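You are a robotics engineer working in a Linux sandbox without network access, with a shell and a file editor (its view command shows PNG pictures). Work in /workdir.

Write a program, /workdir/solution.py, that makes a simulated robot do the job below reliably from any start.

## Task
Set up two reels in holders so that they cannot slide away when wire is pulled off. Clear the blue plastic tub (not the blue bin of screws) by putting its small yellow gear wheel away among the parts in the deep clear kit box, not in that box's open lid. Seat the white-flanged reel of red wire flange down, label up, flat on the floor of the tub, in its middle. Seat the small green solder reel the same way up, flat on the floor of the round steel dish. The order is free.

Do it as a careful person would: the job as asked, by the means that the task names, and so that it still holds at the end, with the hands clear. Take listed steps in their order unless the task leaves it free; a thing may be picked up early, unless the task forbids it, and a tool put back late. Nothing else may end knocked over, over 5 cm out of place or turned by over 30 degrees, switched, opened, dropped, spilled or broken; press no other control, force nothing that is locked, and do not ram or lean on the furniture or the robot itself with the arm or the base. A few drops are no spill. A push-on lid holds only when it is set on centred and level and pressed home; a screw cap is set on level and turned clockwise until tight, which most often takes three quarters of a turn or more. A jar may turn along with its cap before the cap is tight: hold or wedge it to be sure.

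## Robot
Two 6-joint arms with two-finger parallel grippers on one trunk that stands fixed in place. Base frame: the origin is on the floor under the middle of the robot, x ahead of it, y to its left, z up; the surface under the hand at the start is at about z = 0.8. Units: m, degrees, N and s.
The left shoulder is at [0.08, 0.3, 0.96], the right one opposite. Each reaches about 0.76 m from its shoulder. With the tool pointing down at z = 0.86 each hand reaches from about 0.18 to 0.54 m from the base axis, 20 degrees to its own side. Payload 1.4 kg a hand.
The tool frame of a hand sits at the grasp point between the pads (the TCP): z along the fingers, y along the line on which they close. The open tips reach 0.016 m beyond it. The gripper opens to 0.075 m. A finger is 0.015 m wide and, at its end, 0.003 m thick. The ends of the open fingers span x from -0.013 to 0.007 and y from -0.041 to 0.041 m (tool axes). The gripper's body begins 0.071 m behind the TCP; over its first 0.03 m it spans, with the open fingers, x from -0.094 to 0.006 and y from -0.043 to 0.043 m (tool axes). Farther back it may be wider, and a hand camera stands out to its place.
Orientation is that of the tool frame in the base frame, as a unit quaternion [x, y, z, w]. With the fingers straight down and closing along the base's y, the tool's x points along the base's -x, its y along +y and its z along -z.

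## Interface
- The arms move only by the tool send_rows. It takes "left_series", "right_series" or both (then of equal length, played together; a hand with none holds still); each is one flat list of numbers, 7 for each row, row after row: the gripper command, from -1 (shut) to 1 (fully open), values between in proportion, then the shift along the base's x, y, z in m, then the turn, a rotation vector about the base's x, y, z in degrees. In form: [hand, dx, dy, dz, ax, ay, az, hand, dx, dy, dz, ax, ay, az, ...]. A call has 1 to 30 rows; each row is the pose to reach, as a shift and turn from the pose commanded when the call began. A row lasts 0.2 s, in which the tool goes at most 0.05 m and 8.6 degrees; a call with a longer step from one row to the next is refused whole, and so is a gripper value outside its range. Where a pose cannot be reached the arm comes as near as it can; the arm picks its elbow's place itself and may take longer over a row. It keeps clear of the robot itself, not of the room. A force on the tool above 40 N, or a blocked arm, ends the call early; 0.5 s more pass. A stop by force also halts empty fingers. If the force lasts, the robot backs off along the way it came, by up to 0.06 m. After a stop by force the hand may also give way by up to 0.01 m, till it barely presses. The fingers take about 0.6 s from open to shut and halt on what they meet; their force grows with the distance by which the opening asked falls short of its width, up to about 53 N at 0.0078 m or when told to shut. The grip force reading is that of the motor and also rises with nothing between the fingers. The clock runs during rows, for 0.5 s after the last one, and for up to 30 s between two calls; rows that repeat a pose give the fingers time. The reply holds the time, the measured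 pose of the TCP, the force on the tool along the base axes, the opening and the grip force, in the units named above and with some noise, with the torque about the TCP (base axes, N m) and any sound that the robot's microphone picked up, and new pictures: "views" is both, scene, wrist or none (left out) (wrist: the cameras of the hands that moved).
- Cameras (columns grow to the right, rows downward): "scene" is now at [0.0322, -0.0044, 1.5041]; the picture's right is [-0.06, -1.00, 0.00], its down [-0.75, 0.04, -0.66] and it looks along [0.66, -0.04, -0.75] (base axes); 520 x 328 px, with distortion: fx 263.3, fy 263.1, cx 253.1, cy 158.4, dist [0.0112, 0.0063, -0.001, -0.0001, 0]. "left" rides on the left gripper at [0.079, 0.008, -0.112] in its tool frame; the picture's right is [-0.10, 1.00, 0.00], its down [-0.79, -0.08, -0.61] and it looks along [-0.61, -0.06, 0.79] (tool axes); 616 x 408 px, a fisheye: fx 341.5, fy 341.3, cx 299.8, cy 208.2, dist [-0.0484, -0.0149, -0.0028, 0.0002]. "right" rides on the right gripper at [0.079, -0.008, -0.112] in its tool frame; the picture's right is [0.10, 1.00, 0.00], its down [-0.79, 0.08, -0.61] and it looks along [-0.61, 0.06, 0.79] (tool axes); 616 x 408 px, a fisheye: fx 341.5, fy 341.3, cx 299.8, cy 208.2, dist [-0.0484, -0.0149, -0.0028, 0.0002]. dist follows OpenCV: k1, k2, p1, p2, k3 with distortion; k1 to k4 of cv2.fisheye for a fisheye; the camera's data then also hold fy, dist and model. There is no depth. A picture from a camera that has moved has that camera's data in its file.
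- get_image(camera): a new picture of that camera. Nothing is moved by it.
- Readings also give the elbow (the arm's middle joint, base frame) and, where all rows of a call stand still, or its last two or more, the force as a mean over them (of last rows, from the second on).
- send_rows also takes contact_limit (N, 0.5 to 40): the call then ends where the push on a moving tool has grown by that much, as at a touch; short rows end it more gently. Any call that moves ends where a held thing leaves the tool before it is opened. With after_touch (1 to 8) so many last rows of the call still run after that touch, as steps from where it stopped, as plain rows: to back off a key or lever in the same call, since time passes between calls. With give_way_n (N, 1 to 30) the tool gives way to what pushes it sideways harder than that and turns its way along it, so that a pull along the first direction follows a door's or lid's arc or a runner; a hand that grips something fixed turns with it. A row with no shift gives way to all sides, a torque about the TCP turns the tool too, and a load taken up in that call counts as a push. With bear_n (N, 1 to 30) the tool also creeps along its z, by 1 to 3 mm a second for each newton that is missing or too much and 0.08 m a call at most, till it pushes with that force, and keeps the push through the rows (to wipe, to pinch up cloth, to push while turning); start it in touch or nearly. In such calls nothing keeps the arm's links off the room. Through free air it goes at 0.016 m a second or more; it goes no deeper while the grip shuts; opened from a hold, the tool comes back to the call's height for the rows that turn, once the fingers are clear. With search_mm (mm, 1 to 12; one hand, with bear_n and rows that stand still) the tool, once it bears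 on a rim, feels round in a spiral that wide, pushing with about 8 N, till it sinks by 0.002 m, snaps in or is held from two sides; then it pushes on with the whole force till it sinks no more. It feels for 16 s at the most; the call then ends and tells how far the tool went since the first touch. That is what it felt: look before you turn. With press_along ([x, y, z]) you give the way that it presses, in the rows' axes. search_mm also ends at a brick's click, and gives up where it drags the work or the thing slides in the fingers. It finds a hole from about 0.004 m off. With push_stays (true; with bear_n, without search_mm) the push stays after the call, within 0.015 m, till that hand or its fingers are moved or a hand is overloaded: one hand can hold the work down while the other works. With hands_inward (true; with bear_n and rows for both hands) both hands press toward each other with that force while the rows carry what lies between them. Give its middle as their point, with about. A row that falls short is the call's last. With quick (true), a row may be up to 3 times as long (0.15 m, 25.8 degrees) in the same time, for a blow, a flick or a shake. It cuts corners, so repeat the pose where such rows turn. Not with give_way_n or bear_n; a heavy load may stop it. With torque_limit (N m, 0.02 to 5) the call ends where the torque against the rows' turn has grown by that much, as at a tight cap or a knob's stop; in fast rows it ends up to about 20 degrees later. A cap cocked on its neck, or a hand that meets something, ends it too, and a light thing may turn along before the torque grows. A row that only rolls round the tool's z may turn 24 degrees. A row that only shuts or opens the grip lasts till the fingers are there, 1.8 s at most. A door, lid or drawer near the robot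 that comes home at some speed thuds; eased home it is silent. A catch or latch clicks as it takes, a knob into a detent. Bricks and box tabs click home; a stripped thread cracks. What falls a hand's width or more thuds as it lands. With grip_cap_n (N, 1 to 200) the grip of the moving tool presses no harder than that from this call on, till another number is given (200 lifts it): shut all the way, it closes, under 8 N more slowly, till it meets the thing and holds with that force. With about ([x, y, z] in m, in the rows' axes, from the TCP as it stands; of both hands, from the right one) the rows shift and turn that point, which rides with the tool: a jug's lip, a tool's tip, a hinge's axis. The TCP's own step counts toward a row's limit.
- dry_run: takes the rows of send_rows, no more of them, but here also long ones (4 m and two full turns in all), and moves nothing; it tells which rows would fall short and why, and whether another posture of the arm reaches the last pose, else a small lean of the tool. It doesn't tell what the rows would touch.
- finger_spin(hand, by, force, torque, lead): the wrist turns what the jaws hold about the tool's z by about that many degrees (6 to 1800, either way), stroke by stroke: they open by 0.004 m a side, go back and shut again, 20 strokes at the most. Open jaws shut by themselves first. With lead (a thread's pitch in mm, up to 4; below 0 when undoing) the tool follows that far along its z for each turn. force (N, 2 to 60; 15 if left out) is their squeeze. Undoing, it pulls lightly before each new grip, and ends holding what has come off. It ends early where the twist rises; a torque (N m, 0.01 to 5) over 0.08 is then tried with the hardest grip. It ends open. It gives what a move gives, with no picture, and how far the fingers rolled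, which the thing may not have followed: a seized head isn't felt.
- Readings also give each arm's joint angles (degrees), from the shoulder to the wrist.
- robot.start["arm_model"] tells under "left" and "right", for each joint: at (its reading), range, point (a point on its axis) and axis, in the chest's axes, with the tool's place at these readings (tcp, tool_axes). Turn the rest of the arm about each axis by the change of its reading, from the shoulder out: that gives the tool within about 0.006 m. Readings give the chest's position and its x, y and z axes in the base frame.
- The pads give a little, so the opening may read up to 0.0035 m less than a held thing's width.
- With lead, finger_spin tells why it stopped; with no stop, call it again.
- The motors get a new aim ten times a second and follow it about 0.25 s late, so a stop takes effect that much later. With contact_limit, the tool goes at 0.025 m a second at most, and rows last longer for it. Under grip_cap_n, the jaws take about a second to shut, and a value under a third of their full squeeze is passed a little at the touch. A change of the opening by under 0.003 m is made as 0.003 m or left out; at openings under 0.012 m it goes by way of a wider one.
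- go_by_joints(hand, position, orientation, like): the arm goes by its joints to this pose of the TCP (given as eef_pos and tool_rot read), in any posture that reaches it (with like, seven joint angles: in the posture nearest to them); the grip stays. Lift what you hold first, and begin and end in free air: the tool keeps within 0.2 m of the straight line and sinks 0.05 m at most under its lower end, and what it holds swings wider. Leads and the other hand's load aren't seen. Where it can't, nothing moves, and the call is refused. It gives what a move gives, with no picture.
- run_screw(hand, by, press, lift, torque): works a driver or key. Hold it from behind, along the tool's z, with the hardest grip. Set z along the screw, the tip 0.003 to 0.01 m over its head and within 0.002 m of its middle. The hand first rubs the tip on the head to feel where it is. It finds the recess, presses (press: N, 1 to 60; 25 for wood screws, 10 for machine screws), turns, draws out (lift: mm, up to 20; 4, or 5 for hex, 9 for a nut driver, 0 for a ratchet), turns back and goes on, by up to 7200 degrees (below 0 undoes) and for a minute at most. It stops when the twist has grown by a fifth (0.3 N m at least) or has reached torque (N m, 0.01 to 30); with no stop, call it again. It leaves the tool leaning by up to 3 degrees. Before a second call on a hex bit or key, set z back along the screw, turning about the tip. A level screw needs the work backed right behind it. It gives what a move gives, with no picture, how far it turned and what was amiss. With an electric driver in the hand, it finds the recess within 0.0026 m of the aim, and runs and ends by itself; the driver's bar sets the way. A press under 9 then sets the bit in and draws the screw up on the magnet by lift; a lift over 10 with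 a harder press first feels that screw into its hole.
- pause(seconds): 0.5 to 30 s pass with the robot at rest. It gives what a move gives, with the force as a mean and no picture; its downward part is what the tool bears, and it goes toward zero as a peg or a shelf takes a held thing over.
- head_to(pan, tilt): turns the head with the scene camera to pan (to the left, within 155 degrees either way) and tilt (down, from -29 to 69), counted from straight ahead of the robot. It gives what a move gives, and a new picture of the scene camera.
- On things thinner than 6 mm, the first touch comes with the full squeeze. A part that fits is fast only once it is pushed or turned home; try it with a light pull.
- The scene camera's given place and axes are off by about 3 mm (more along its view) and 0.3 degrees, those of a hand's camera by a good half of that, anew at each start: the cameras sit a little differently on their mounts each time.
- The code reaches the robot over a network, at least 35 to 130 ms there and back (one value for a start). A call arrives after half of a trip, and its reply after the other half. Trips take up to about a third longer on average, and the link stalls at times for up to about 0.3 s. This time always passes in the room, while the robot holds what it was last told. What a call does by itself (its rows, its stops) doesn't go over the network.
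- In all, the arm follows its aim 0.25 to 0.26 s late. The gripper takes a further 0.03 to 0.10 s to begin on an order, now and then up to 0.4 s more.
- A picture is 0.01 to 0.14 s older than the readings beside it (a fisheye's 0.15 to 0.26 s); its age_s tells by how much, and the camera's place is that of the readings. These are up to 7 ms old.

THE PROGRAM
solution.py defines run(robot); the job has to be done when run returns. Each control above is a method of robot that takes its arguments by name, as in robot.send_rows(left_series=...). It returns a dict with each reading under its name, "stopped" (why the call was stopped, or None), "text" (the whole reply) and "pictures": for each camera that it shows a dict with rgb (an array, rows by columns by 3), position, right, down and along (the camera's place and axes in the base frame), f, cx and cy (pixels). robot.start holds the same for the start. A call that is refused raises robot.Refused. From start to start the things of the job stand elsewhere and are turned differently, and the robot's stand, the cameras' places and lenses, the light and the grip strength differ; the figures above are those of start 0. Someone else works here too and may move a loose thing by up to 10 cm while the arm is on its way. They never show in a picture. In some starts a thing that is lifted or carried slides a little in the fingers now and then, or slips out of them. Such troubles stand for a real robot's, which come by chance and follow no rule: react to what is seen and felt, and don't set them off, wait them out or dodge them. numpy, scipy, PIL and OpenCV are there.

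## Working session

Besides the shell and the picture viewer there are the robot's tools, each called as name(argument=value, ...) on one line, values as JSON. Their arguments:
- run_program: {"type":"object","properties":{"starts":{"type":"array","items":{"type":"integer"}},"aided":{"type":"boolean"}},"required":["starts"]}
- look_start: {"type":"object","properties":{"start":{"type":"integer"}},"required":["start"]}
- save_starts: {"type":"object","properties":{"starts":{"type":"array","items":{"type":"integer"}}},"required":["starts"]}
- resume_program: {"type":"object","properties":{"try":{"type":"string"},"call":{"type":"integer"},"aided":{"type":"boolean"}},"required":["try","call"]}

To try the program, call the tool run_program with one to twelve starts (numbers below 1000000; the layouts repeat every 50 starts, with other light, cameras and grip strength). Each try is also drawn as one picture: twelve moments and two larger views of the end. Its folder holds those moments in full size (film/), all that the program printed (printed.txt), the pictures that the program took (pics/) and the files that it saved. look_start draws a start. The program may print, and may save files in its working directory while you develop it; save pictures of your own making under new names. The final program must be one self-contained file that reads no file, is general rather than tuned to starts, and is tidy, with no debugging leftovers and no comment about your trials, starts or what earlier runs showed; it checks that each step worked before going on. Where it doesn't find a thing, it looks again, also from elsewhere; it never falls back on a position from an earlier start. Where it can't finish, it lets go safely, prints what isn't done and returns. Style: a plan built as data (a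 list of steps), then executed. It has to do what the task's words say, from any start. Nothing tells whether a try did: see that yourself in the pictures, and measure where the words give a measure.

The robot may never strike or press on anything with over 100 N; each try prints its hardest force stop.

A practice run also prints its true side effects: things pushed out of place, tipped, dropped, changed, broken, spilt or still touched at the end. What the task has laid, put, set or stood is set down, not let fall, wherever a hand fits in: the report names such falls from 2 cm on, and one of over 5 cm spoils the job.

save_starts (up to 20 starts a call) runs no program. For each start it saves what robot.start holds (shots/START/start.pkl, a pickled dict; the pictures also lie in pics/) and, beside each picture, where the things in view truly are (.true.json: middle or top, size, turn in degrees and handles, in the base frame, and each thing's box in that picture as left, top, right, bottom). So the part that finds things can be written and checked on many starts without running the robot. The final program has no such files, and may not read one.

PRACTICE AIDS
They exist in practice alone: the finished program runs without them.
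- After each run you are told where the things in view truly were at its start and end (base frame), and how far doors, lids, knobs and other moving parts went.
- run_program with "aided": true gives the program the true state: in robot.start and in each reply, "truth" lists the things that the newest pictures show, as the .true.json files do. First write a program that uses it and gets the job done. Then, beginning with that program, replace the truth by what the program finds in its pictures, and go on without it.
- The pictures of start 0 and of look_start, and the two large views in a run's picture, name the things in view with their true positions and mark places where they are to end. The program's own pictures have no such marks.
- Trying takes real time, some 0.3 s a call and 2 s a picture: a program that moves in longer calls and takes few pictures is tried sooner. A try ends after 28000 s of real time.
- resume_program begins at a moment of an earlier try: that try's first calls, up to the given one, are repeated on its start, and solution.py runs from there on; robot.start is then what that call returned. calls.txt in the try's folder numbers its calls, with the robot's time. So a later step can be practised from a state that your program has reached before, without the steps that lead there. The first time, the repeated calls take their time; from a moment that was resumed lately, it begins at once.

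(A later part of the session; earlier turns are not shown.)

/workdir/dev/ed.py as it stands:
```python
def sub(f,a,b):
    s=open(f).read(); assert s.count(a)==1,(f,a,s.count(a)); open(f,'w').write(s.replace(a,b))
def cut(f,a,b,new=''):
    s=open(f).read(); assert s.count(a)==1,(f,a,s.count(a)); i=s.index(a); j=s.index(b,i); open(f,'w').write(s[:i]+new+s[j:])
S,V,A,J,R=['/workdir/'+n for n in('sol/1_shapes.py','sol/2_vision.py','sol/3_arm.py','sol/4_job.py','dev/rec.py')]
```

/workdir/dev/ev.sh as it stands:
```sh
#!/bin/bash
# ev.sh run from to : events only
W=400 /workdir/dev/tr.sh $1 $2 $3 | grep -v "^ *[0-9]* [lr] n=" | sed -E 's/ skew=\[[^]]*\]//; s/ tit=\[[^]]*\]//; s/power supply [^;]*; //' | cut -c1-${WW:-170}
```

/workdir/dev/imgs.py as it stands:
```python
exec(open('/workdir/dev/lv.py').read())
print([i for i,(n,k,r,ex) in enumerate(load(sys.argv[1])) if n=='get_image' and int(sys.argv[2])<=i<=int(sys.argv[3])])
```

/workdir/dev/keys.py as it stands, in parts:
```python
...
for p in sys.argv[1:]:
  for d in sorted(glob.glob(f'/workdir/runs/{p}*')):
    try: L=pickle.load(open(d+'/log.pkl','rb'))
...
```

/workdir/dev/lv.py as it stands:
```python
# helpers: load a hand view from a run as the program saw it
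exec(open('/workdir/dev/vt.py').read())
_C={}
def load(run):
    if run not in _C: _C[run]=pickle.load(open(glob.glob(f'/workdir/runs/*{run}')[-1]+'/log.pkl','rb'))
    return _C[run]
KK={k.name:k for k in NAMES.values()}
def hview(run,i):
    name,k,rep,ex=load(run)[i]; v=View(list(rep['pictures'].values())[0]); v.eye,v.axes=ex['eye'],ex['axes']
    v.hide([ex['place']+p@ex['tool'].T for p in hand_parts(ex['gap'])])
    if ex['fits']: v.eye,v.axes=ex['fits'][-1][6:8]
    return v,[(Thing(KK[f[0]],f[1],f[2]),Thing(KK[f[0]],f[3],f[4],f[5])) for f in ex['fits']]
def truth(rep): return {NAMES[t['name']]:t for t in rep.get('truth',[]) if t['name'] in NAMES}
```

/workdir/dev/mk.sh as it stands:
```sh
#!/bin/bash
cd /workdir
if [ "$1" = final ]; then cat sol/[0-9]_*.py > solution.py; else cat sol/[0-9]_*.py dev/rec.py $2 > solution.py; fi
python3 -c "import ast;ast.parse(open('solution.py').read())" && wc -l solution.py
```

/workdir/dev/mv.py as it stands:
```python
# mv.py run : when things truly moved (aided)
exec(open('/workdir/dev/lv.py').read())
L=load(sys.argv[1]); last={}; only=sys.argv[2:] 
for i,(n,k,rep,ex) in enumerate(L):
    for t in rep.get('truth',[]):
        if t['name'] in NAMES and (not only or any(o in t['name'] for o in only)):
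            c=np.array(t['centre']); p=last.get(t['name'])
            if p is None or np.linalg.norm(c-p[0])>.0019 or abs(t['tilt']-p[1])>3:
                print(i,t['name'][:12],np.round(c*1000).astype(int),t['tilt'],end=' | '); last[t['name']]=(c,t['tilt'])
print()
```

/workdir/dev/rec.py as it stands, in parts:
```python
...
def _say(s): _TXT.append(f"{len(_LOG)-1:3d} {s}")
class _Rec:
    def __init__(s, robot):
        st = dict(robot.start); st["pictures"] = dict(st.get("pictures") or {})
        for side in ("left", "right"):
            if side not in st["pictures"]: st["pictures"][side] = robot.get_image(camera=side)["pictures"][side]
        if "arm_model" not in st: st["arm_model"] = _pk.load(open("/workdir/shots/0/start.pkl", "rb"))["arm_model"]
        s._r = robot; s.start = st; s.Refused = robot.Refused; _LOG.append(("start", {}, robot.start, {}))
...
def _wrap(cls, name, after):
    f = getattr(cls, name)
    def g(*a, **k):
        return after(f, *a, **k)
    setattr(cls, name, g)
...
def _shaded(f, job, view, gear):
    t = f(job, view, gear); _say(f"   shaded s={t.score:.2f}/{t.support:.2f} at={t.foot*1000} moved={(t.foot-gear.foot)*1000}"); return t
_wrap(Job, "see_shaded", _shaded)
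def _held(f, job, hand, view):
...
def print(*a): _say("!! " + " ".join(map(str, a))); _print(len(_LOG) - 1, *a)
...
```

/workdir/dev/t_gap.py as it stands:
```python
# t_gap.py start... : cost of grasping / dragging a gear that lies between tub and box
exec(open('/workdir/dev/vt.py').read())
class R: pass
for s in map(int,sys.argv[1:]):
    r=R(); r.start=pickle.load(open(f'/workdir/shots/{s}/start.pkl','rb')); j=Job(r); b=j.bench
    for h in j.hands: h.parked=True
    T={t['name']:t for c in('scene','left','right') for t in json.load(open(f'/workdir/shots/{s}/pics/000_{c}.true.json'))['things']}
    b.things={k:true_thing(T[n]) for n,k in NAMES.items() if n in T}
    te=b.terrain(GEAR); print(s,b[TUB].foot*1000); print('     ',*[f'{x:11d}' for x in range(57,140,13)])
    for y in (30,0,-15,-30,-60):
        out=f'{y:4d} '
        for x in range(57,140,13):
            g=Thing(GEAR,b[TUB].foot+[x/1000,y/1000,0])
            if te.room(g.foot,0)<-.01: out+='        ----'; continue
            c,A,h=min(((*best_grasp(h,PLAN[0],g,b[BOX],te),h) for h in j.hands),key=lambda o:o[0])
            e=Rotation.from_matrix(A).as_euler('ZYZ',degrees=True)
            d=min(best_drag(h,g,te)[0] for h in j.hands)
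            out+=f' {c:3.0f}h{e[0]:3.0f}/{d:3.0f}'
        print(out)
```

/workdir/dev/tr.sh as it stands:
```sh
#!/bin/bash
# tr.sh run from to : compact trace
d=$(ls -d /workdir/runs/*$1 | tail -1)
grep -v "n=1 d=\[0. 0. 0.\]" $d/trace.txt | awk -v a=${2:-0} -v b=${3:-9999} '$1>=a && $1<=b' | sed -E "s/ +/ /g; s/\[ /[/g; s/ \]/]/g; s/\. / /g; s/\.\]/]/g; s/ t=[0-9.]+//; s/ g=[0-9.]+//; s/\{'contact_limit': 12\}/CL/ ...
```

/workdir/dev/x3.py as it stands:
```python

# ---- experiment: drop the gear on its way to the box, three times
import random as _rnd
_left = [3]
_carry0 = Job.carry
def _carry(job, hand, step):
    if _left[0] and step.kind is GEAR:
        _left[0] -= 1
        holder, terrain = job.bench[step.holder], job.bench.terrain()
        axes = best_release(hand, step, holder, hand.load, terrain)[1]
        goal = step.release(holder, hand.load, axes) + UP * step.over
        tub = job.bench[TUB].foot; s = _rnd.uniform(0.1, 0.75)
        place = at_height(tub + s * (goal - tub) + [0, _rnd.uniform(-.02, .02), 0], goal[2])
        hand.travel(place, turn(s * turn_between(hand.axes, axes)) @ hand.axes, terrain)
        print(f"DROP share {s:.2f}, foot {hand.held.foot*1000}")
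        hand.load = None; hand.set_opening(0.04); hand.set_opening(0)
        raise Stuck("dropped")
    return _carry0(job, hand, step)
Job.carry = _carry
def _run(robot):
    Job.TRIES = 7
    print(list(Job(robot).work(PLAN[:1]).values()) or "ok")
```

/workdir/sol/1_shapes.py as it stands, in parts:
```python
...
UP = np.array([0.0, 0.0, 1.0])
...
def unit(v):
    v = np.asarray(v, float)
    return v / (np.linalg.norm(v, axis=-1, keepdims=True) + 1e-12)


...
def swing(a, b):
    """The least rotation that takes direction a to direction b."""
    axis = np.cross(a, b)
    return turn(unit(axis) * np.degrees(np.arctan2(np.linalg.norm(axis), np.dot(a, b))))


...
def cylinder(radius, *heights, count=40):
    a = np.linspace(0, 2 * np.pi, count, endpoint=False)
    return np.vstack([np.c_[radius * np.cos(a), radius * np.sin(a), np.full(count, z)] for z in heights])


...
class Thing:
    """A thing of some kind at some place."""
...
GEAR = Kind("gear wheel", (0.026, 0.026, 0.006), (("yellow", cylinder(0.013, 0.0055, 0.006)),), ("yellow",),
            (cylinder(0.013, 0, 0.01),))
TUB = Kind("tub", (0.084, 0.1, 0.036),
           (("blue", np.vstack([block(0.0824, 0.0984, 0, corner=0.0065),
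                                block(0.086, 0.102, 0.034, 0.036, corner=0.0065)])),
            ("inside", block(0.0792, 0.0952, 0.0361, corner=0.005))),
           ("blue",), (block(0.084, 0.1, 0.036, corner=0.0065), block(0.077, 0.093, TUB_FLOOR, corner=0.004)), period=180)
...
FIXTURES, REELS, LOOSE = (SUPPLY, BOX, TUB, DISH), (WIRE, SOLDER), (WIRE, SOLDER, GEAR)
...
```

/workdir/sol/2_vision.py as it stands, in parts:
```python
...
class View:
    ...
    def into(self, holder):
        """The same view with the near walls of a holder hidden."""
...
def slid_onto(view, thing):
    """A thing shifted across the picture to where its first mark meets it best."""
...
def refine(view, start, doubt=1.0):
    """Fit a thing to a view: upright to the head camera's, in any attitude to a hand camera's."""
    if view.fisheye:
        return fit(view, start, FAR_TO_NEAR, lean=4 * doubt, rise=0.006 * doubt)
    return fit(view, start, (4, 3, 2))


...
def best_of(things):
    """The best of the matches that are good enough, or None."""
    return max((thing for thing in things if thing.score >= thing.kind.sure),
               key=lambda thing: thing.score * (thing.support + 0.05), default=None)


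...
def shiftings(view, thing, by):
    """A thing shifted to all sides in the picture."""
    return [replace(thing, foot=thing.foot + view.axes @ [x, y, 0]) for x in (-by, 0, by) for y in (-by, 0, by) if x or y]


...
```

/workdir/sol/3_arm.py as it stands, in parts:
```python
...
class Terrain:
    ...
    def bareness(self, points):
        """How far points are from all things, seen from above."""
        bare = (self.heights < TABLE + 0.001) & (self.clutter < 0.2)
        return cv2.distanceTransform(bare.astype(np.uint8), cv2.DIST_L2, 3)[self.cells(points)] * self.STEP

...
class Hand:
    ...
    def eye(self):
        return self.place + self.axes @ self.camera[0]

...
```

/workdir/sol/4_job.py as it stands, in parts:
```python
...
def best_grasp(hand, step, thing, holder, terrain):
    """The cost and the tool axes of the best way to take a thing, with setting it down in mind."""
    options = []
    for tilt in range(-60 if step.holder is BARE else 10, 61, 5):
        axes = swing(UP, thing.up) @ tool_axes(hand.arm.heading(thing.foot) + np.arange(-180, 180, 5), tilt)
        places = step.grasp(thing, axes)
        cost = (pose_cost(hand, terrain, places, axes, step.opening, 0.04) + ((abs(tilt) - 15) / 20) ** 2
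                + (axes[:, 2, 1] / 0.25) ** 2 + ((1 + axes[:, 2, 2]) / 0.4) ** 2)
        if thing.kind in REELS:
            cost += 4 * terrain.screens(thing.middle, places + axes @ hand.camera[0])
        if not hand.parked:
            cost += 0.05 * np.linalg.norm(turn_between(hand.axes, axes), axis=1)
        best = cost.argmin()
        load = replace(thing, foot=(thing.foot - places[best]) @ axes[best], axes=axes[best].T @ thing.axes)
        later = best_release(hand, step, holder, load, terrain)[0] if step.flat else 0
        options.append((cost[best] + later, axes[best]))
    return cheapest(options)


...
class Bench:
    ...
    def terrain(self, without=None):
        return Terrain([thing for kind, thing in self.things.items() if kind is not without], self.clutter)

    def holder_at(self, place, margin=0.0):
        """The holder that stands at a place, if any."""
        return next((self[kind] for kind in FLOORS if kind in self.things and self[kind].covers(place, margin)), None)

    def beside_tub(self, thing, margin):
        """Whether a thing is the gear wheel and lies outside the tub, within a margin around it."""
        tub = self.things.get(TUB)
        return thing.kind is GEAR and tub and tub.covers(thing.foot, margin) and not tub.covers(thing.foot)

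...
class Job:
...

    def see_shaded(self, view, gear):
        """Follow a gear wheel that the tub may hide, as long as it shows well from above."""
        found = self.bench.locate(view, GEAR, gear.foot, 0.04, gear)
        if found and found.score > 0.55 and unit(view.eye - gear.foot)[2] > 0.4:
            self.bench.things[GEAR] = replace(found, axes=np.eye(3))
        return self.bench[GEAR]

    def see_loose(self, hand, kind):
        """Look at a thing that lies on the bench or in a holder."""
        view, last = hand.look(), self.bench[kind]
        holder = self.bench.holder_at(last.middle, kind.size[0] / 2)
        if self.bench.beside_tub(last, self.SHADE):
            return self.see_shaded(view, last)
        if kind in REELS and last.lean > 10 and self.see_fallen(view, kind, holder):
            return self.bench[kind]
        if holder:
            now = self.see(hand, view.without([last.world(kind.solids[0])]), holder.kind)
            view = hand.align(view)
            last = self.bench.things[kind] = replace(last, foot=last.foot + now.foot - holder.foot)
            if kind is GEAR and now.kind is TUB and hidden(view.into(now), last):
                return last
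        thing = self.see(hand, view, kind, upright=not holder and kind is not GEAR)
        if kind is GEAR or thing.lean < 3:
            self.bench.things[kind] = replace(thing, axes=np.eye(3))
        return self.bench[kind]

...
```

run_program(starts=[50,52,83], aided=true)

```text
start 50: the program ran to its end; ended at 464 s after 400 calls; force stops 0; side effects: none; picture: runs/032_start50/film.png
truly, at the start (base frame, m): gear wheel middle [0.48, -0.08, 0.809], turned -180.0 degrees; deep kit box middle [0.714, -0.085, 0.827], turned 157.0 degrees; wire reel middle [0.367, -0.24, 0.822], turned -77.0 degrees; plastic cell tub middle [0.48, -0.08, 0.818], turned -180.0 degrees; solder reel middle [0.332, 0.212, 0.813], turned 72.0 degrees; dish top [0.501, 0.145, 0.814], turned -82.0 degrees; marker pen middle [0.33, -0.41, 0.809], turned -100.0 degrees; voltage knob middle [0.483, -0.427, 0.884], turned to 0.0 degrees (shut 0.0, open 270.0); supply power button middle [0.54, -0.346, 0.829], slid to -0.0 (shut 0.0, open 0.003); cross screwdriver middle [0.558, 0.385, 0.815], turned -87.0 degrees; steel parts dish middle [0.501, 0.145, 0.815], turned -82.0 degrees; bench power supply middle [0.561, -0.42, 0.864], turned -120.0 degrees; hex key middle [0.607, 0.455, 0.802], turned -100.0 degrees; masking tape middle [0.4, -0.57, 0.812], turned -180.0 degrees; deep kit box catch middle [0.601, -0.084, 0.854], turned to 90.0 degrees (shut 0.0, open 90.0); servo plug middle [0.616, -0.088, 0.857], turned 167.0 degrees
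truly, at the end (base frame, m): gear wheel middle [0.671, -0.097, 0.843], turned -85.0 degrees; deep kit box middle [0.714, -0.085, 0.827], turned 157.0 degrees; wire reel middle [0.367, -0.24, 0.822], turned -77.0 degrees; plastic cell tub middle [0.474, -0.075, 0.818], turned -179.0 degrees; solder reel middle [0.332, 0.212, 0.813], turned 72.0 degrees; dish top [0.501, 0.145, 0.814], turned -82.0 degrees; marker pen middle [0.33, -0.41, 0.809], turned -100.0 degrees; voltage knob middle [0.483, -0.427, 0.884], turned to 0.0 degrees (shut 0.0, open 270.0); masking tape middle [0.4, -0.57, 0.812], turned -180.0 degrees; bench power supply middle [0.561, -0.42, 0.864], turned -120.0 degrees; supply power button middle [0.54, -0.346, 0.829], slid to -0.0 (shut 0.0, open 0.003); cross screwdriver middle [0.558, 0.385, 0.815], turned -87.0 degrees; wire offcut middle [0.382, -0.715, 0.802], turned -80.0 degrees; hex key middle [0.607, 0.455, 0.802], turned -100.0 degrees; wire offcut middle [0.451, -0.692, 0.802], turned -150.0 degrees; frame screw middle [0.561, 0.605, 0.803], turned -140.0 degrees
truly, parts that move: voltage knob turns from 0 (shut) to 270 (open) degrees: 0 at the start, 0 to 0 on the way, 0 at the end; supply power button slides from 0 (shut) to 3 (open) mm: -0 at the start, -0 to -0 on the way, -0 at the end; deep kit box catch turns from 0 (shut) to 90 (open) degrees: 90 at the start, 90 to 90 on the way, 90 at the end; servo horn turns from -90 (shut) to 90 (open) degrees: -0 at the start, -0 to -0 on the way, -0 at the end; deep kit box catch turns from 0 (shut) to 90 (open) degrees: 90 at the start, 90 to 90 on the way, 90 at the end; deep kit box catch turns from 0 (shut) to 90 (open) degrees: 90 at the start, 90 to 90 on the way, 90 at the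 end; thumb stick turns from -25 (shut) to 25 (open) degrees: -0 at the start, -0 to -0 on the way, -0 at the end; output button slides from 0 (shut) to 3 (open) mm: -0 at the start, -0 to -0 on the way, -0 at the end
40 DROP share 0.36, foot [554.1 -69.5 886. ]
42 gear wheel in the kit box, try 1: dropped
82 DROP share 0.49, foot [ 575.  -104.2  872.6]
84 gear wheel in the kit box, try 2: dropped
133 gear wheel in the kit box, try 3: the right hand met something
182 DROP share 0.37, foot [552.4 -61.3 877.6]
184 gear wheel in the kit box, try 4: dropped
204 gear wheel in the kit box, try 5: the right hand met something on its way
267 gear wheel in the kit box, try 6: the fingers missed the gear wheel
400 ok

start 52: the program ran to its end; ended at 515 s after 414 calls; force stops 0; side effects: none; picture: runs/032_start52/film.png
truly, at the start (base frame, m): gear wheel middle [0.53, -0.08, 0.809], turned -180.0 degrees; deep kit box middle [0.764, -0.085, 0.827], turned 157.0 degrees; wire reel middle [0.369, -0.198, 0.822], turned -63.0 degrees; plastic cell tub middle [0.53, -0.08, 0.818], turned -180.0 degrees; solder reel middle [0.439, 0.279, 0.813], turned -74.0 degrees; dish top [0.509, 0.078, 0.814], turned 131.0 degrees; marker pen middle [0.38, -0.41, 0.809], turned -100.0 degrees; voltage knob middle [0.533, -0.427, 0.884], turned to 0.0 degrees (shut 0.0, open 270.0); output button middle [0.571, -0.379, 0.829], slid to -0.0 (shut 0.0, open 0.003); supply power button middle [0.59, -0.346, 0.829], slid to -0.0 (shut 0.0, open 0.003); cross screwdriver middle [0.608, 0.385, 0.815], turned -87.0 degrees; bench power supply middle [0.611, -0.42, 0.864], turned -120.0 degrees; steel parts dish middle [0.509, 0.078, 0.815], turned 131.0 degrees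; masking tape middle [0.45, -0.57, 0.812], turned -180.0 degrees; hex key middle [0.657, 0.455, 0.802], turned -100.0 degrees; deep kit box catch middle [0.651, -0.084, 0.854], turned to 90.0 degrees (shut 0.0, open 90.0)
truly, at the end (base frame, m): gear wheel middle [0.633, 0.01, 0.805], turned 180.0 degrees; deep kit box middle [0.764, -0.085, 0.827], turned 157.0 degrees; wire reel middle [0.369, -0.198, 0.822], turned -63.0 degrees; plastic cell tub middle [0.521, -0.075, 0.818], turned -179.0 degrees; solder reel middle [0.439, 0.279, 0.813], turned -74.0 degrees; dish top [0.509, 0.078, 0.814], turned 131.0 degrees; marker pen middle [0.38, -0.41, 0.809], turned -100.0 degrees; voltage knob middle [0.533, -0.427, 0.884], turned to 0.0 degrees (shut 0.0, open 270.0); masking tape middle [0.45, -0.57, 0.812], turned -180.0 degrees; output button middle [0.571, -0.379, 0.829], slid to -0.0 (shut 0.0, open 0.003); supply power button middle [0.59, -0.346, 0.829], slid to -0.0 (shut 0.0, open 0.003); bench power supply middle [0.611, -0.42, 0.864], turned -120.0 degrees; wire offcut middle [0.432, -0.715, 0.802], turned -80.0 degrees; cross screwdriver middle [0.608, 0.385, 0.815], turned -87.0 degrees; hex key middle [0.657, 0.455, 0.802], turned -100.0 degrees
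truly, parts that move: voltage knob turns from 0 (shut) to 270 (open) degrees: 0 at the start, 0 to 0 on the way, 0 at the end; output button slides from 0 (shut) to 3 (open) mm: -0 at the start, -0 to -0 on the way, -0 at the end; supply power button slides from 0 (shut) to 3 (open) mm: -0 at the start, -0 to -0 on the way, -0 at the end; deep kit box catch turns from 0 (shut) to 90 (open) degrees: 90 at the start, 90 to 90 on the way, 90 at the end; deep kit box catch turns from 0 (shut) to 90 (open) degrees: 90 at the start, 90 to 90 on the way, 90 at the end; deep kit box catch turns from 0 (shut) to 90 (open) degrees: 90 at the start, 90 to 90 on the way, 90 at the end; thumb stick turns from -25 (shut) to 25 (open) degrees: -0 at the start, -0 to -0 on the way, -0 at the end; servo horn turns from -90 (shut) to 90 (open) degrees: -0 at the start, -0 to -0 on the way, -0 at the end
37 DROP share 0.38, foot [604.4 -80.4 892.9]
39 gear wheel in the kit box, try 1: dropped
74 gear wheel in the kit box, try 2: the fingers missed the gear wheel
124 gear wheel in the kit box, try 3: the fingers missed the gear wheel
172 gear wheel in the kit box, try 4: the gear wheel doesn't show in the left hand's camera
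242 gear wheel in the kit box, try 5: the gear wheel doesn't show in the right hand's camera
321 gear wheel in the kit box, try 6: the gear wheel keeps moving
404 gear wheel in the kit box, try 7: the gear wheel keeps moving
414 ['the gear wheel keeps moving']

start 83: the program ran to its end; ended at 457 s after 347 calls; force stops 0; side effects: none; picture: runs/032_start83/film.png
truly, at the start (base frame, m): gear wheel middle [0.43, -0.13, 0.809], turned -180.0 degrees; deep kit box middle [0.664, -0.135, 0.827], turned 157.0 degrees; wire reel middle [0.434, -0.247, 0.822], turned 36.0 degrees; plastic cell tub middle [0.43, -0.13, 0.818], turned -180.0 degrees; solder reel middle [0.309, 0.204, 0.813], turned -120.0 degrees; dish top [0.489, 0.115, 0.814], turned -112.0 degrees; cross screwdriver middle [0.508, 0.335, 0.815], turned -87.0 degrees; supply power button middle [0.49, -0.396, 0.829], slid to -0.0 (shut 0.0, open 0.003); output button middle [0.471, -0.429, 0.829], slid to -0.0 (shut 0.0, open 0.003); voltage knob middle [0.433, -0.477, 0.884], turned to 0.0 degrees (shut 0.0, open 270.0); hex key middle [0.557, 0.405, 0.802], turned -100.0 degrees; bench power supply middle [0.511, -0.47, 0.864], turned -120.0 degrees; marker pen middle [0.28, -0.46, 0.809], turned -100.0 degrees; steel parts dish middle [0.489, 0.115, 0.815], turned -112.0 degrees; deep kit box catch middle [0.551, -0.134, 0.854], turned to 90.0 degrees (shut 0.0, open 90.0); servo plug middle [0.566, -0.138, 0.857], turned 167.0 degrees
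truly, at the end (base frame, m): gear wheel middle [0.627, -0.147, 0.843], turned 149.0 degrees; deep kit box middle [0.664, -0.135, 0.827], turned 157.0 degrees; wire reel middle [0.434, -0.247, 0.822], turned 36.0 degrees; plastic cell tub middle [0.411, -0.125, 0.818], turned 175.0 degrees; solder reel middle [0.309, 0.204, 0.813], turned -120.0 degrees; dish top [0.489, 0.115, 0.814], turned -112.0 degrees; marker pen middle [0.28, -0.46, 0.809], turned -100.0 degrees; voltage knob middle [0.433, -0.477, 0.884], turned to 0.0 degrees (shut 0.0, open 270.0); output button middle [0.471, -0.429, 0.829], slid to -0.0 (shut 0.0, open 0.003); supply power button middle [0.49, -0.396, 0.829], slid to -0.0 (shut 0.0, open 0.003); bench power supply middle [0.511, -0.47, 0.864], turned -120.0 degrees; masking tape middle [0.35, -0.62, 0.812], turned -180.0 degrees; cross screwdriver middle [0.508, 0.335, 0.815], turned -87.0 degrees; hex key middle [0.557, 0.405, 0.802], turned -100.0 degrees; wire offcut middle [0.401, -0.742, 0.802], turned -150.0 degrees; wire offcut middle [0.332, -0.765, 0.802], turned -80.0 degrees
truly, parts that move: supply power button slides from 0 (shut) to 3 (open) mm: -0 at the start, -0 to -0 on the way, -0 at the end; output button slides from 0 (shut) to 3 (open) mm: -0 at the start, -0 to -0 on the way, -0 at the end; voltage knob turns from 0 (shut) to 270 (open) degrees: 0 at the start, 0 to 0 on the way, 0 at the end; deep kit box catch turns from 0 (shut) to 90 (open) degrees: 90 at the start, 90 to 90 on the way, 90 at the end; deep kit box catch turns from 0 (shut) to 90 (open) degrees: 90 at the start, 90 to 90 on the way, 90 at the end; deep kit box catch turns from 0 (shut) to 90 (open) degrees: 90 at the start, 90 to 90 on the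 way, 90 at the end; thumb stick turns from -25 (shut) to 25 (open) degrees: -0 at the start, -0 to -0 on the way, -0 at the end; servo horn turns from -90 (shut) to 90 (open) degrees: -0 at the start, -0 to -0 on the way, -0 at the end
38 DROP share 0.28, foot [ 489.1 -112.3  887.4]
40 gear wheel in the kit box, try 1: dropped
140 DROP share 0.36, foot [ 502.5 -127.8  876.7]
142 gear wheel in the kit box, try 2: dropped
181 gear wheel in the kit box, try 3: the fingers missed the gear wheel
237 DROP share 0.22, foot [ 462.2 -125.6  883.5]
239 gear wheel in the kit box, try 4: dropped
347 ok
```

```bash
cd /workdir; WW=120 dev/ev.sh 032_start52 39 245 | grep -v "SURVEY\|peek\|search" | head -70; python3 dev/mv.py 032_start52 gear | fold -w 200
```

```text
 39 !! gear wheel in the kit box, try 1: dropped
 49 == approach
 49 best_grasp left cost=10.0 head=-18 tilt=50 roll=1
 49 best_grasp right cost=11.8 head=-2 tilt=41 roll=1
 54 shaded s=0.94/0.83 at=[620.9 -66.3 801.6] moved=[0 0 0]
 54 best_grasp left cost=10.1 head=-18 tilt=50 roll=1
 54 == straddle
 63 shaded s=0.94/0.83 at=[620.9 -66.3 801.6] moved=[0 0 0]
 71 shaded s=0.94/0.83 at=[620.9 -66.3 801.6] moved=[0 0 0]
 72 == pick
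 74 !! gear wheel in the kit box, try 2: the fingers missed the gear wheel
 99 == approach
 99 best_grasp left cost=10.1 head=-27 tilt=45 roll=1
 99 best_grasp right cost=11.9 head=-1 tilt=41 roll=1
104 shaded s=0.81/0.61 at=[616.8 -69.9 795.8] moved=[-6.2 -9.6 -5.8]
104 best_grasp left cost=16.7 head=-24 tilt=45 roll=0
104 == straddle
113 shaded s=0.81/0.61 at=[616.8 -69.9 795.8] moved=[0 0 0]
121 shaded s=0.81/0.61 at=[616.8 -69.9 795.8] moved=[0 0 0]
122 == pick
124 !! gear wheel in the kit box, try 3: the fingers missed the gear wheel
153 see tub s=0.99/0.89 at=[518.6 -73.1 796] moved=[-1.3 4.5 -5.2]
153 == approach
153 best_grasp left cost=3.7 head=-27 tilt=45 roll=0
153 best_grasp right cost=10.1 head=39 tilt=45 roll=-0
158 see gear wheel s=0.78/0.89 at=[635.6 9.2 793.9] moved=[6.2 -4.3 -5.6] lean=2.3
158 best_grasp left cost=10.8 head=-27 tilt=45 roll=0
158 == straddle
167 see gear wheel s=0.78/0.74 at=[639.4 8.1 793.9] moved=[3.8 -1 0.1] lean=1.4
172 !! gear wheel in the kit box, try 4: the gear wheel doesn't show in the left hand's camera
194 see tub s=0.98/0.94 at=[518.8 -74.2 795.4] moved=[-4.9 4 -0.6]
194 == approach
194 best_grasp left cost=8.9 head=-67 tilt=50 roll=-0
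194 best_grasp right cost=10.7 head=38 tilt=45 roll=-0
199 see gear wheel s=0.90/0.60 at=[627.2 25.7 804.7] moved=[-1.6 14.4 5.9] lean=5.2
199 best_grasp left cost=6.0 head=-61 tilt=50 roll=0
199 == straddle
207 see gear wheel s=0.85/0.40 at=[622.7 34.4 803.8] moved=[-4.6 8.7 -0.9] lean=4.6
213 see gear wheel s=0.66/0.56 at=[627.5 31 801] moved=[4.8 -3.4 -2.8] lean=2.5
217 see gear wheel s=0.70/0.44 at=[616.6 53.5 802.1] moved=[-10.8 22.5 1.1] lean=3.4
224 == approach
224 best_grasp left cost=5.3 head=-59 tilt=40 roll=0
224 best_grasp right cost=5.0 head=32 tilt=45 roll=0
230 see gear wheel s=0.77/0.90 at=[635.9 20.4 801.8] moved=[19.3 -33.1 -0.3] lean=1.8
230 best_grasp right cost=4.8 head=29 tilt=45 roll=0
234 see gear wheel s=0.76/0.92 at=[636.2 16.8 802.5] moved=[0.3 -3.7 0.7] lean=1.8
234 best_grasp right cost=4.6 head=29 tilt=45 roll=-0
234 == straddle
242 !! gear wheel in the kit box, try 5: the gear wheel doesn't show in the right hand's camera
0 gear wheel [530 -80 809] 0 | 24 gear wheel [531 -78 809] 0 | 27 gear wheel [527 -80 809] 1 | 28 gear wheel [526 -80 811] 1 | 29 gear wheel [527 -79 813] 1 | 30 gear wheel [530 -78 818] 0 | 33 gear w
heel [531 -77 824] 0 | 34 gear wheel [531 -77 834] 0 | 35 gear wheel [531 -77 844] 0 | 36 gear wheel [530 -78 852] 0 | 37 gear wheel [605 -80 893] 14 | 38 gear wheel [614 -77 805] 0 | 73 gear wheel [6
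16 -71 805] 0 | 106 gear wheel [629  -9 805] 0 | 107 gear wheel [633  10 805] 0 | 
```

```bash
cd /workdir && cat > dev/t_gear.py <<'E'
exec(open('/workdir/dev/lv.py').read())
M={'flat':GEAR,
   'solid':replace(GEAR,parts=(("yellow",cylinder(.013,0,.006)),)),
   'solid12.7':replace(GEAR,parts=(("yellow",cylinder(.0127,0.0005,.006)),)),
   'half':replace(GEAR,parts=(("yellow",cylinder(.013,0.002,.006)),)),
   'hub':replace(GEAR,parts=(("yellow",cylinder(.0127,0.0005,.006)),("yellow",cylinder(.0045,.006,.01))))}
E={m:[] for m in M}
for d in sorted(sum([glob.glob(f'/workdir/runs/{p}*') for p in('020','021','026')],[])):
    run=d.split('/')[-1]; L=load(run)
    for i,(n,k,r,ex) in enumerate(L[:30]):
        if n!='get_image': continue
        v,F=hview(run,i); T=truth(r)
        g=[b for a,b in F if b.kind is GEAR]; t=[b for a,b in F if b.kind is TUB]
        if not g or not t or GEAR not in T or TUB not in T or ex['gap']<.03: continue
        g=max(g,key=lambda x:x.score); t=max(t,key=lambda x:x.score)
        want=np.array(T[GEAR]['centre'])-T[TUB]['centre']; want[2]=.004
        tub=replace(t,foot=ex['place']+swing(t.up,UP)@(t.foot-ex['place']),axes=swing(t.up,UP)@t.axes)
        for m,kind in M.items():
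            f=refine(v.into(tub),Thing(kind,g.foot)); E[m].append([np.linalg.norm(v.eye-g.foot)*1000,*((f.foot-tub.foot-want)*1000),f.lean,f.score*100,f.support*100])
for m,e in E.items():
    e=np.array(e)
    for lo,hi in((0,165),(165,190),(190,300)):
        s=e[(e[:,0]>=lo)&(e[:,0]<hi)]; print(f'{m:10s}',lo,len(s),s[:,1:].mean(0),s[:,1:4].std(0))
for run,ii in(('032_start52',(54,63,71,104,113,121,158,167,172,199,207,213,217,230,234,242)),):
  for i in ii:
    v,F=hview(run,i); g=[b for a,b in F if b.kind is GEAR]
    if not g: continue
    g=max(g,key=lambda x:x.score); out=f'{i} el={np.degrees(np.arcsin(unit(v.eye-g.foot)[2])):.0f}'
    for m in('flat','solid12.7','hub'):
        f=refine(v,Thing(M[m],g.foot)); out+=f' | {f.foot*1000} {f.score:.2f}/{f.support:.2f}'
    print(out)
E
python3 dev/t_gear.py
```

```text
flat       0 18 [ 0.8 -0.1 -1.7  1.3 90.7 93.6] [0.6 0.2 0.6]
flat       165 27 [-0.1 -0.1 -0.1  1.1 90.4 91.7] [0.2 0.1 0.3]
flat       190 23 [-0.3 -0.   0.3  0.8 89.4 93.5] [0.3 0.2 0.4]
solid      0 18 [ 2.7  0.5 -2.8  1.  88.4 70.8] [3.2 1.  2.5]
solid      165 27 [ 1.7  0.3  0.2  0.5 85.4 59.4] [1.5 0.4 1.4]
solid      190 23 [ 1.5  0.4  0.2  0.3 88.3 52. ] [1.2 0.3 1.1]
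solid12.7  0 18 [ 1.8  0.2 -2.4  1.9 90.4 76.2] [4.4 1.2 3.7]
solid12.7  165 27 [ 1.8  0.2 -1.1  1.4 89.5 60.5] [3.8 0.8 3.1]
solid12.7  190 23 [ 1.9  0.6 -0.4  0.8 88.8 45.3] [1.6 0.5 1.5]
half       0 18 [ 2.5  0.4 -3.2  2.4 91.  83.5] [2.5 0.7 2.1]
half       165 27 [ 2.9  0.5 -2.9  3.2 91.1 78.5] [2.5 0.6 2.2]
half       190 23 [ 3.3  0.9 -3.3  3.  90.5 67.2] [1.2 0.4 1.3]
hub        0 18 [ 1.8  0.2 -2.4  1.9 90.4 76.2] [4.4 1.2 3.7]
hub        165 27 [ 1.8  0.2 -1.1  1.4 89.5 60.5] [3.8 0.8 3.1]
hub        190 23 [ 1.9  0.6 -0.4  0.8 88.8 45.3] [1.6 0.5 1.5]
54 el=28 | [632.  -61.5 802.1] 0.00/0.19 | [640.5 -61.5 802.3] 0.00/0.16 | [640.4 -62.6 802.2] 0.00/0.18
63 el=20 | [591.1 -65.7 800.6] 0.00/0.08 | [602.5 -68.8 801.2] 0.00/0.04 | [602.5 -68.8 801.2] 0.00/0.04
71 el=11 | [620.9 -66.3 801.6] 0.00/0.00 | [620.9 -66.3 801.6] 0.00/0.00 | [620.9 -66.3 801.6] 0.00/0.00
104 el=35 | [620.1 -72.  793.5] 0.83/0.59 | [616.6 -69.6 796. ] 0.67/0.54 | [616.6 -69.6 796. ] 0.67/0.54
113 el=23 | [634.5 -62.1 796.6] 0.00/0.20 | [635.7 -65.4 796.2] 0.00/0.20 | [635.2 -64.9 795.7] 0.00/0.15
121 el=16 | [616.8 -69.9 795.8] 0.00/0.00 | [616.8 -69.9 795.8] 0.00/0.00 | [616.8 -69.9 795.8] 0.00/0.00
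158 el=33 | [638.    7.7 792.1] 0.76/0.91 | [633.7  10.3 795. ] 0.95/0.84 | [633.6  10.3 795. ] 0.95/0.88
167 el=24 | [618.5  20.5 802.1] 0.86/0.42 | [633.1  11.7 797.7] 0.89/0.37 | [634.5  10.7 796.1] 0.91/0.55
172 el=17 | [639.4   8.1 793.9] 0.00/0.00 | [639.4   8.1 793.9] 0.00/0.00 | [639.4   8.1 793.9] 0.00/0.00
199 el=30 | [625.5  30.  807.2] 0.89/0.59 | [632.7  12.4 799.1] 0.96/0.88 | [632.5  12.7 799.3] 0.96/0.79
207 el=21 | [619.5  41.  806.4] 0.82/0.44 | [632.5  14.8 798.8] 0.94/0.66 | [632.4  15.1 798.9] 0.95/0.84
213 el=13 | [610.4  60.6 805.3] 0.71/0.51 | [634.2  14.5 797.5] 0.92/0.81 | [634.3  14.3 797.5] 0.94/0.92
217 el=12 | [609.7  63.2 804.6] 0.73/0.56 | [633.5  13.5 797.4] 0.90/0.79 | [633.3  13.9 797.4] 0.92/0.95
230 el=33 | [635.   20.1 802.3] 0.77/0.97 | [641.   22.2 803.1] 0.57/0.32 | [642.3  23.5 800. ] 0.74/0.10
234 el=32 | [634.6  15.9 803.5] 0.77/0.93 | [640.4  19.2 804.2] 0.57/0.37 | [638.9  18.1 805.3] 0.56/0.31
242 el=21 | [650.4  40.7 800.2] 0.18/0.10 | [645.1  21.5 801.6] 0.15/0.30 | [645.5  21.1 801.4] 0.16/0.33
```

```bash
cd /workdir && cat > /tmp/e.py <<'E'
exec(open('/workdir/dev/ed.py').read())
sub(S,'''            (cylinder(0.013, 0, 0.01),))
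TUB =''','''            (cylinder(0.013, 0, 0.01),))
GEAR_SIDE = replace(GEAR, parts=(("yellow", cylinder(0.0127, 0.0005, 0.006)), ("yellow", cylinder(0.0045, 0.006, 0.01))))
TUB =''')
cut(J,'    def see_shaded(self','    def see_loose(self','''    def see_strayed(self, view, gear):
        """Follow a gear wheel on the bare bench, where its side shows too. False if it is neither seen nor shaded."""
        start = replace(gear, kind=GEAR_SIDE)
        found = best_of([refine(view, guess) for guess in (start, slid_onto(view, start), *shiftings(view, start, 0.008))])
        if found and found.score > 0.55:
            self.bench.things[GEAR] = replace(found, kind=GEAR, axes=np.eye(3))
            return True
        return self.bench.beside_tub(gear, self.SHADE)

''')
sub(J,'''        if self.bench.beside_tub(last, self.SHADE):
            return self.see_shaded(view, last)
''','''        if kind is GEAR and not self.bench.holder_at(last.foot) and self.see_strayed(view, last):
            return self.bench[kind]
''')
sub(J,'''        if thing.kind in REELS:
            cost += 4''','''        if thing.kind in REELS or terrain.bareness(thing.foot) > 0:
            cost += 4''')
sub(R,'''    t = f(job, view, gear); _say(f"   shaded s=''','''    ok = f(job, view, gear); t = job.bench[GEAR]; _say(f"   strayed {ok} s=''')
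sub(R,'''moved={(t.foot-gear.foot)*1000}"); return t
_wrap(Job, "see_shaded"''','''moved={(t.foot-gear.foot)*1000}"); return ok
_wrap(Job, "see_strayed"''')
E
python3 /tmp/e.py && dev/mk.sh dev dev/x3.py && time python3 dev/t_gap.py 2 33; python3 dev/t_plan.py 0 40 > tmp/p_now.txt; diff tmp/p_new.txt tmp/p_now.txt | head -20
```

```text
1710 solution.py
2 [530. -80. 800.]
               57          70          83          96         109         122         135
  30   31h  5/ 16  12h 15/  3   8h  9/  3   9h-32/  5  63h -7/ 52        ----        ----
   0   31h -2/ 18  11h  7/  3   9h  7/  5  22h-19/ 51        ----        ----        ----
 -15   31h  1/ 14  10h  6/  3   5h 40/  5        ----        ----        ----        ----
 -30   30h -0/  8   9h  9/  2   4h 44/  3   6h 19/  6  64h 38/  9  67h 58/ 52        ----
 -60    8h-13/  2   2h -3/  1   2h 11/  1   4h 11/  4   6h 15/ 48        ----        ----
33 [ 430. -130.  800.]
               57          70          83          96         109         122         135
  30   17h  5/  2   6h-11/  1   3h-26/  1   5h-31/  5  62h-35/ 50        ----        ----
   0   17h  2/  3   7h -9/  1   8h  1/  5  13h-18/ 49        ----        ----        ----
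 -15   17h -0/  3   6h  9/  1   5h 44/  5        ----        ----        ----        ----
 -30    8h -2/  3   6h 13/  1   4h 27/  3   7h 22/  6  62h 31/ 26  60h 81/ 52        ----
 -60    3h-16/  1   2h-21/  0   2h -1/  1   3h  3/  3   6h  8/ 47        ----        ----
real	0m6.339s
user	0m6.305s
sys	0m0.140s
```

run_program(starts=[52,63], aided=true)

```text
start 52: the program ran to its end; ended at 748 s after 316 calls; force stops 0; side effects: gear was dropped, not set down; gear wheel was let fall 9 cm into its place; picture: runs/033_start52/film.png
truly, at the start (base frame, m): gear wheel middle [0.53, -0.08, 0.809], turned -180.0 degrees; deep kit box middle [0.764, -0.085, 0.827], turned 157.0 degrees; wire reel middle [0.369, -0.198, 0.822], turned -63.0 degrees; plastic cell tub middle [0.53, -0.08, 0.818], turned -180.0 degrees; solder reel middle [0.439, 0.279, 0.813], turned -74.0 degrees; dish top [0.509, 0.078, 0.814], turned 131.0 degrees; marker pen middle [0.38, -0.41, 0.809], turned -100.0 degrees; voltage knob middle [0.533, -0.427, 0.884], turned to 0.0 degrees (shut 0.0, open 270.0); output button middle [0.571, -0.379, 0.829], slid to -0.0 (shut 0.0, open 0.003); supply power button middle [0.59, -0.346, 0.829], slid to -0.0 (shut 0.0, open 0.003); cross screwdriver middle [0.608, 0.385, 0.815], turned -87.0 degrees; bench power supply middle [0.611, -0.42, 0.864], turned -120.0 degrees; steel parts dish middle [0.509, 0.078, 0.815], turned 131.0 degrees; masking tape middle [0.45, -0.57, 0.812], turned -180.0 degrees; hex key middle [0.657, 0.455, 0.802], turned -100.0 degrees; deep kit box catch middle [0.651, -0.084, 0.854], turned to 90.0 degrees (shut 0.0, open 90.0)
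truly, at the end (base frame, m): gear wheel middle [0.655, -0.049, 0.802], turned -50.0 degrees; deep kit box middle [0.764, -0.085, 0.827], turned 157.0 degrees; wire reel middle [0.369, -0.198, 0.822], turned -63.0 degrees; plastic cell tub middle [0.531, -0.083, 0.818], turned 180.0 degrees; solder reel middle [0.439, 0.279, 0.813], turned -74.0 degrees; dish top [0.509, 0.078, 0.814], turned 131.0 degrees; marker pen middle [0.38, -0.41, 0.809], turned -100.0 degrees; voltage knob middle [0.533, -0.427, 0.884], turned to 0.0 degrees (shut 0.0, open 270.0); masking tape middle [0.45, -0.57, 0.812], turned -180.0 degrees; output button middle [0.571, -0.379, 0.829], slid to -0.0 (shut 0.0, open 0.003); bench power supply middle [0.611, -0.42, 0.864], turned -120.0 degrees; supply power button middle [0.59, -0.346, 0.829], slid to -0.0 (shut 0.0, open 0.003); cross screwdriver middle [0.608, 0.385, 0.815], turned -87.0 degrees; wire offcut middle [0.432, -0.715, 0.802], turned -80.0 degrees; hex key middle [0.657, 0.455, 0.802], turned -100.0 degrees
truly, parts that move: voltage knob turns from 0 (shut) to 270 (open) degrees: 0 at the start, 0 to 0 on the way, 0 at the end; output button slides from 0 (shut) to 3 (open) mm: -0 at the start, -0 to -0 on the way, -0 at the end; supply power button slides from 0 (shut) to 3 (open) mm: -0 at the start, -0 to -0 on the way, -0 at the end; deep kit box catch turns from 0 (shut) to 90 (open) degrees: 90 at the start, 90 to 90 on the way, 90 at the end; deep kit box catch turns from 0 (shut) to 90 (open) degrees: 90 at the start, 90 to 90 on the way, 90 at the end; deep kit box catch turns from 0 (shut) to 90 (open) degrees: 90 at the start, 90 to 90 on the way, 90 at the end; thumb stick turns from -25 (shut) to 25 (open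) degrees: -0 at the start, -0 to -0 on the way, -0 at the end; servo horn turns from -90 (shut) to 90 (open) degrees: -0 at the start, -0 to -0 on the way, -0 at the end
40 DROP share 0.23, foot [580.  -88.  889.3]
42 gear wheel in the kit box, try 1: dropped
86 gear wheel in the kit box, try 2: the gear wheel is nowhere to be seen
131 gear wheel in the kit box, try 3: the gear wheel is nowhere to be seen
176 gear wheel in the kit box, try 4: the gear wheel is nowhere to be seen
221 gear wheel in the kit box, try 5: the gear wheel is nowhere to be seen
266 gear wheel in the kit box, try 6: the gear wheel is nowhere to be seen
311 gear wheel in the kit box, try 7: the gear wheel is nowhere to be seen
316 ['the gear wheel is nowhere to be seen']

start 63: the program ran to its end; ended at 321 s after 220 calls; force stops 0; side effects: gear was dropped, not set down; gear wheel was let fall 5 cm into its place; picture: runs/033_start63/film.png
truly, at the start (base frame, m): gear wheel middle [0.53, -0.03, 0.809], turned -180.0 degrees; deep kit box middle [0.764, -0.035, 0.827], turned 157.0 degrees; wire reel middle [0.404, -0.079, 0.822], turned 78.0 degrees; plastic cell tub middle [0.53, -0.03, 0.818], turned -180.0 degrees; dish top [0.479, 0.251, 0.814], turned 4.0 degrees; marker pen middle [0.38, -0.36, 0.809], turned -100.0 degrees; steel parts dish middle [0.479, 0.251, 0.815], turned 4.0 degrees; output button middle [0.571, -0.329, 0.829], slid to -0.0 (shut 0.0, open 0.003); supply power button middle [0.59, -0.296, 0.829], slid to -0.0 (shut 0.0, open 0.003); bench power supply middle [0.611, -0.37, 0.864], turned -120.0 degrees; masking tape middle [0.45, -0.52, 0.812], turned -180.0 degrees; cross screwdriver middle [0.608, 0.435, 0.815], turned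 -87.0 degrees; hex key middle [0.657, 0.505, 0.802], turned -100.0 degrees; wire offcut middle [0.501, -0.642, 0.802], turned -150.0 degrees; deep kit box catch middle [0.651, -0.034, 0.854], turned to 90.0 degrees (shut 0.0, open 90.0); propeller nut middle [0.751, 0.19, 0.879], turned -180.0 degrees
truly, at the end (base frame, m): gear wheel middle [0.625, -0.038, 0.805], turned 97.0 degrees; deep kit box middle [0.764, -0.035, 0.827], turned 157.0 degrees; wire reel middle [0.404, -0.079, 0.822], turned 78.0 degrees; plastic cell tub middle [0.515, -0.016, 0.818], turned 175.0 degrees; solder reel middle [0.51, 0.391, 0.813], turned -97.0 degrees; dish top [0.479, 0.251, 0.814], turned 4.0 degrees; marker pen middle [0.38, -0.36, 0.809], turned -100.0 degrees; masking tape middle [0.45, -0.52, 0.812], turned -180.0 degrees; voltage knob middle [0.533, -0.377, 0.884], turned to 0.0 degrees (shut 0.0, open 270.0); steel parts dish middle [0.479, 0.251, 0.815], turned 4.0 degrees; output button middle [0.571, -0.329, 0.829], slid to -0.0 (shut 0.0, open 0.003); bench power supply middle [0.611, -0.37, 0.864], turned -120.0 degrees; supply power button middle [0.59, -0.296, 0.829], slid to -0.0 (shut 0.0, open 0.003); cross screwdriver middle [0.608, 0.435, 0.815], turned -87.0 degrees
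truly, parts that move: output button slides from 0 (shut) to 3 (open) mm: -0 at the start, -0 to -0 on the way, -0 at the end; supply power button slides from 0 (shut) to 3 (open) mm: -0 at the start, -0 to -0 on the way, -0 at the end; deep kit box catch turns from 0 (shut) to 90 (open) degrees: 90 at the start, 90 to 90 on the way, 90 at the end; voltage knob turns from 0 (shut) to 270 (open) degrees: 0 at the start, 0 to 0 on the way, 0 at the end; deep kit box catch turns from 0 (shut) to 90 (open) degrees: 90 at the start, 90 to 90 on the way, 90 at the end; deep kit box catch turns from 0 (shut) to 90 (open) degrees: 90 at the start, 90 to 90 on the way, 90 at the end; thumb stick turns from -25 (shut) to 25 (open) degrees: -0 at the start, -0 to -0 on the way, -0 at the end; servo horn turns from -90 (shut) to 90 (open) degrees: -0 at the start, -0 to -0 on the way, -0 at the end
36 DROP share 0.35, foot [595.4 -51.  880.2]
38 gear wheel in the kit box, try 1: dropped
76 gear wheel in the kit box, try 2: the fingers missed the gear wheel
103 gear wheel in the kit box, try 3: the right hand met something on its way
147 gear wheel in the kit box, try 4: the gear wheel slipped out of the fingers
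184 gear wheel in the kit box, try 5: the fingers missed the gear wheel
208 gear wheel in the kit box, try 6: no hand can get at the gear wheel
216 gear wheel in the kit box, try 7: no hand can get at the gear wheel
220 ['no hand can get at the gear wheel']
```

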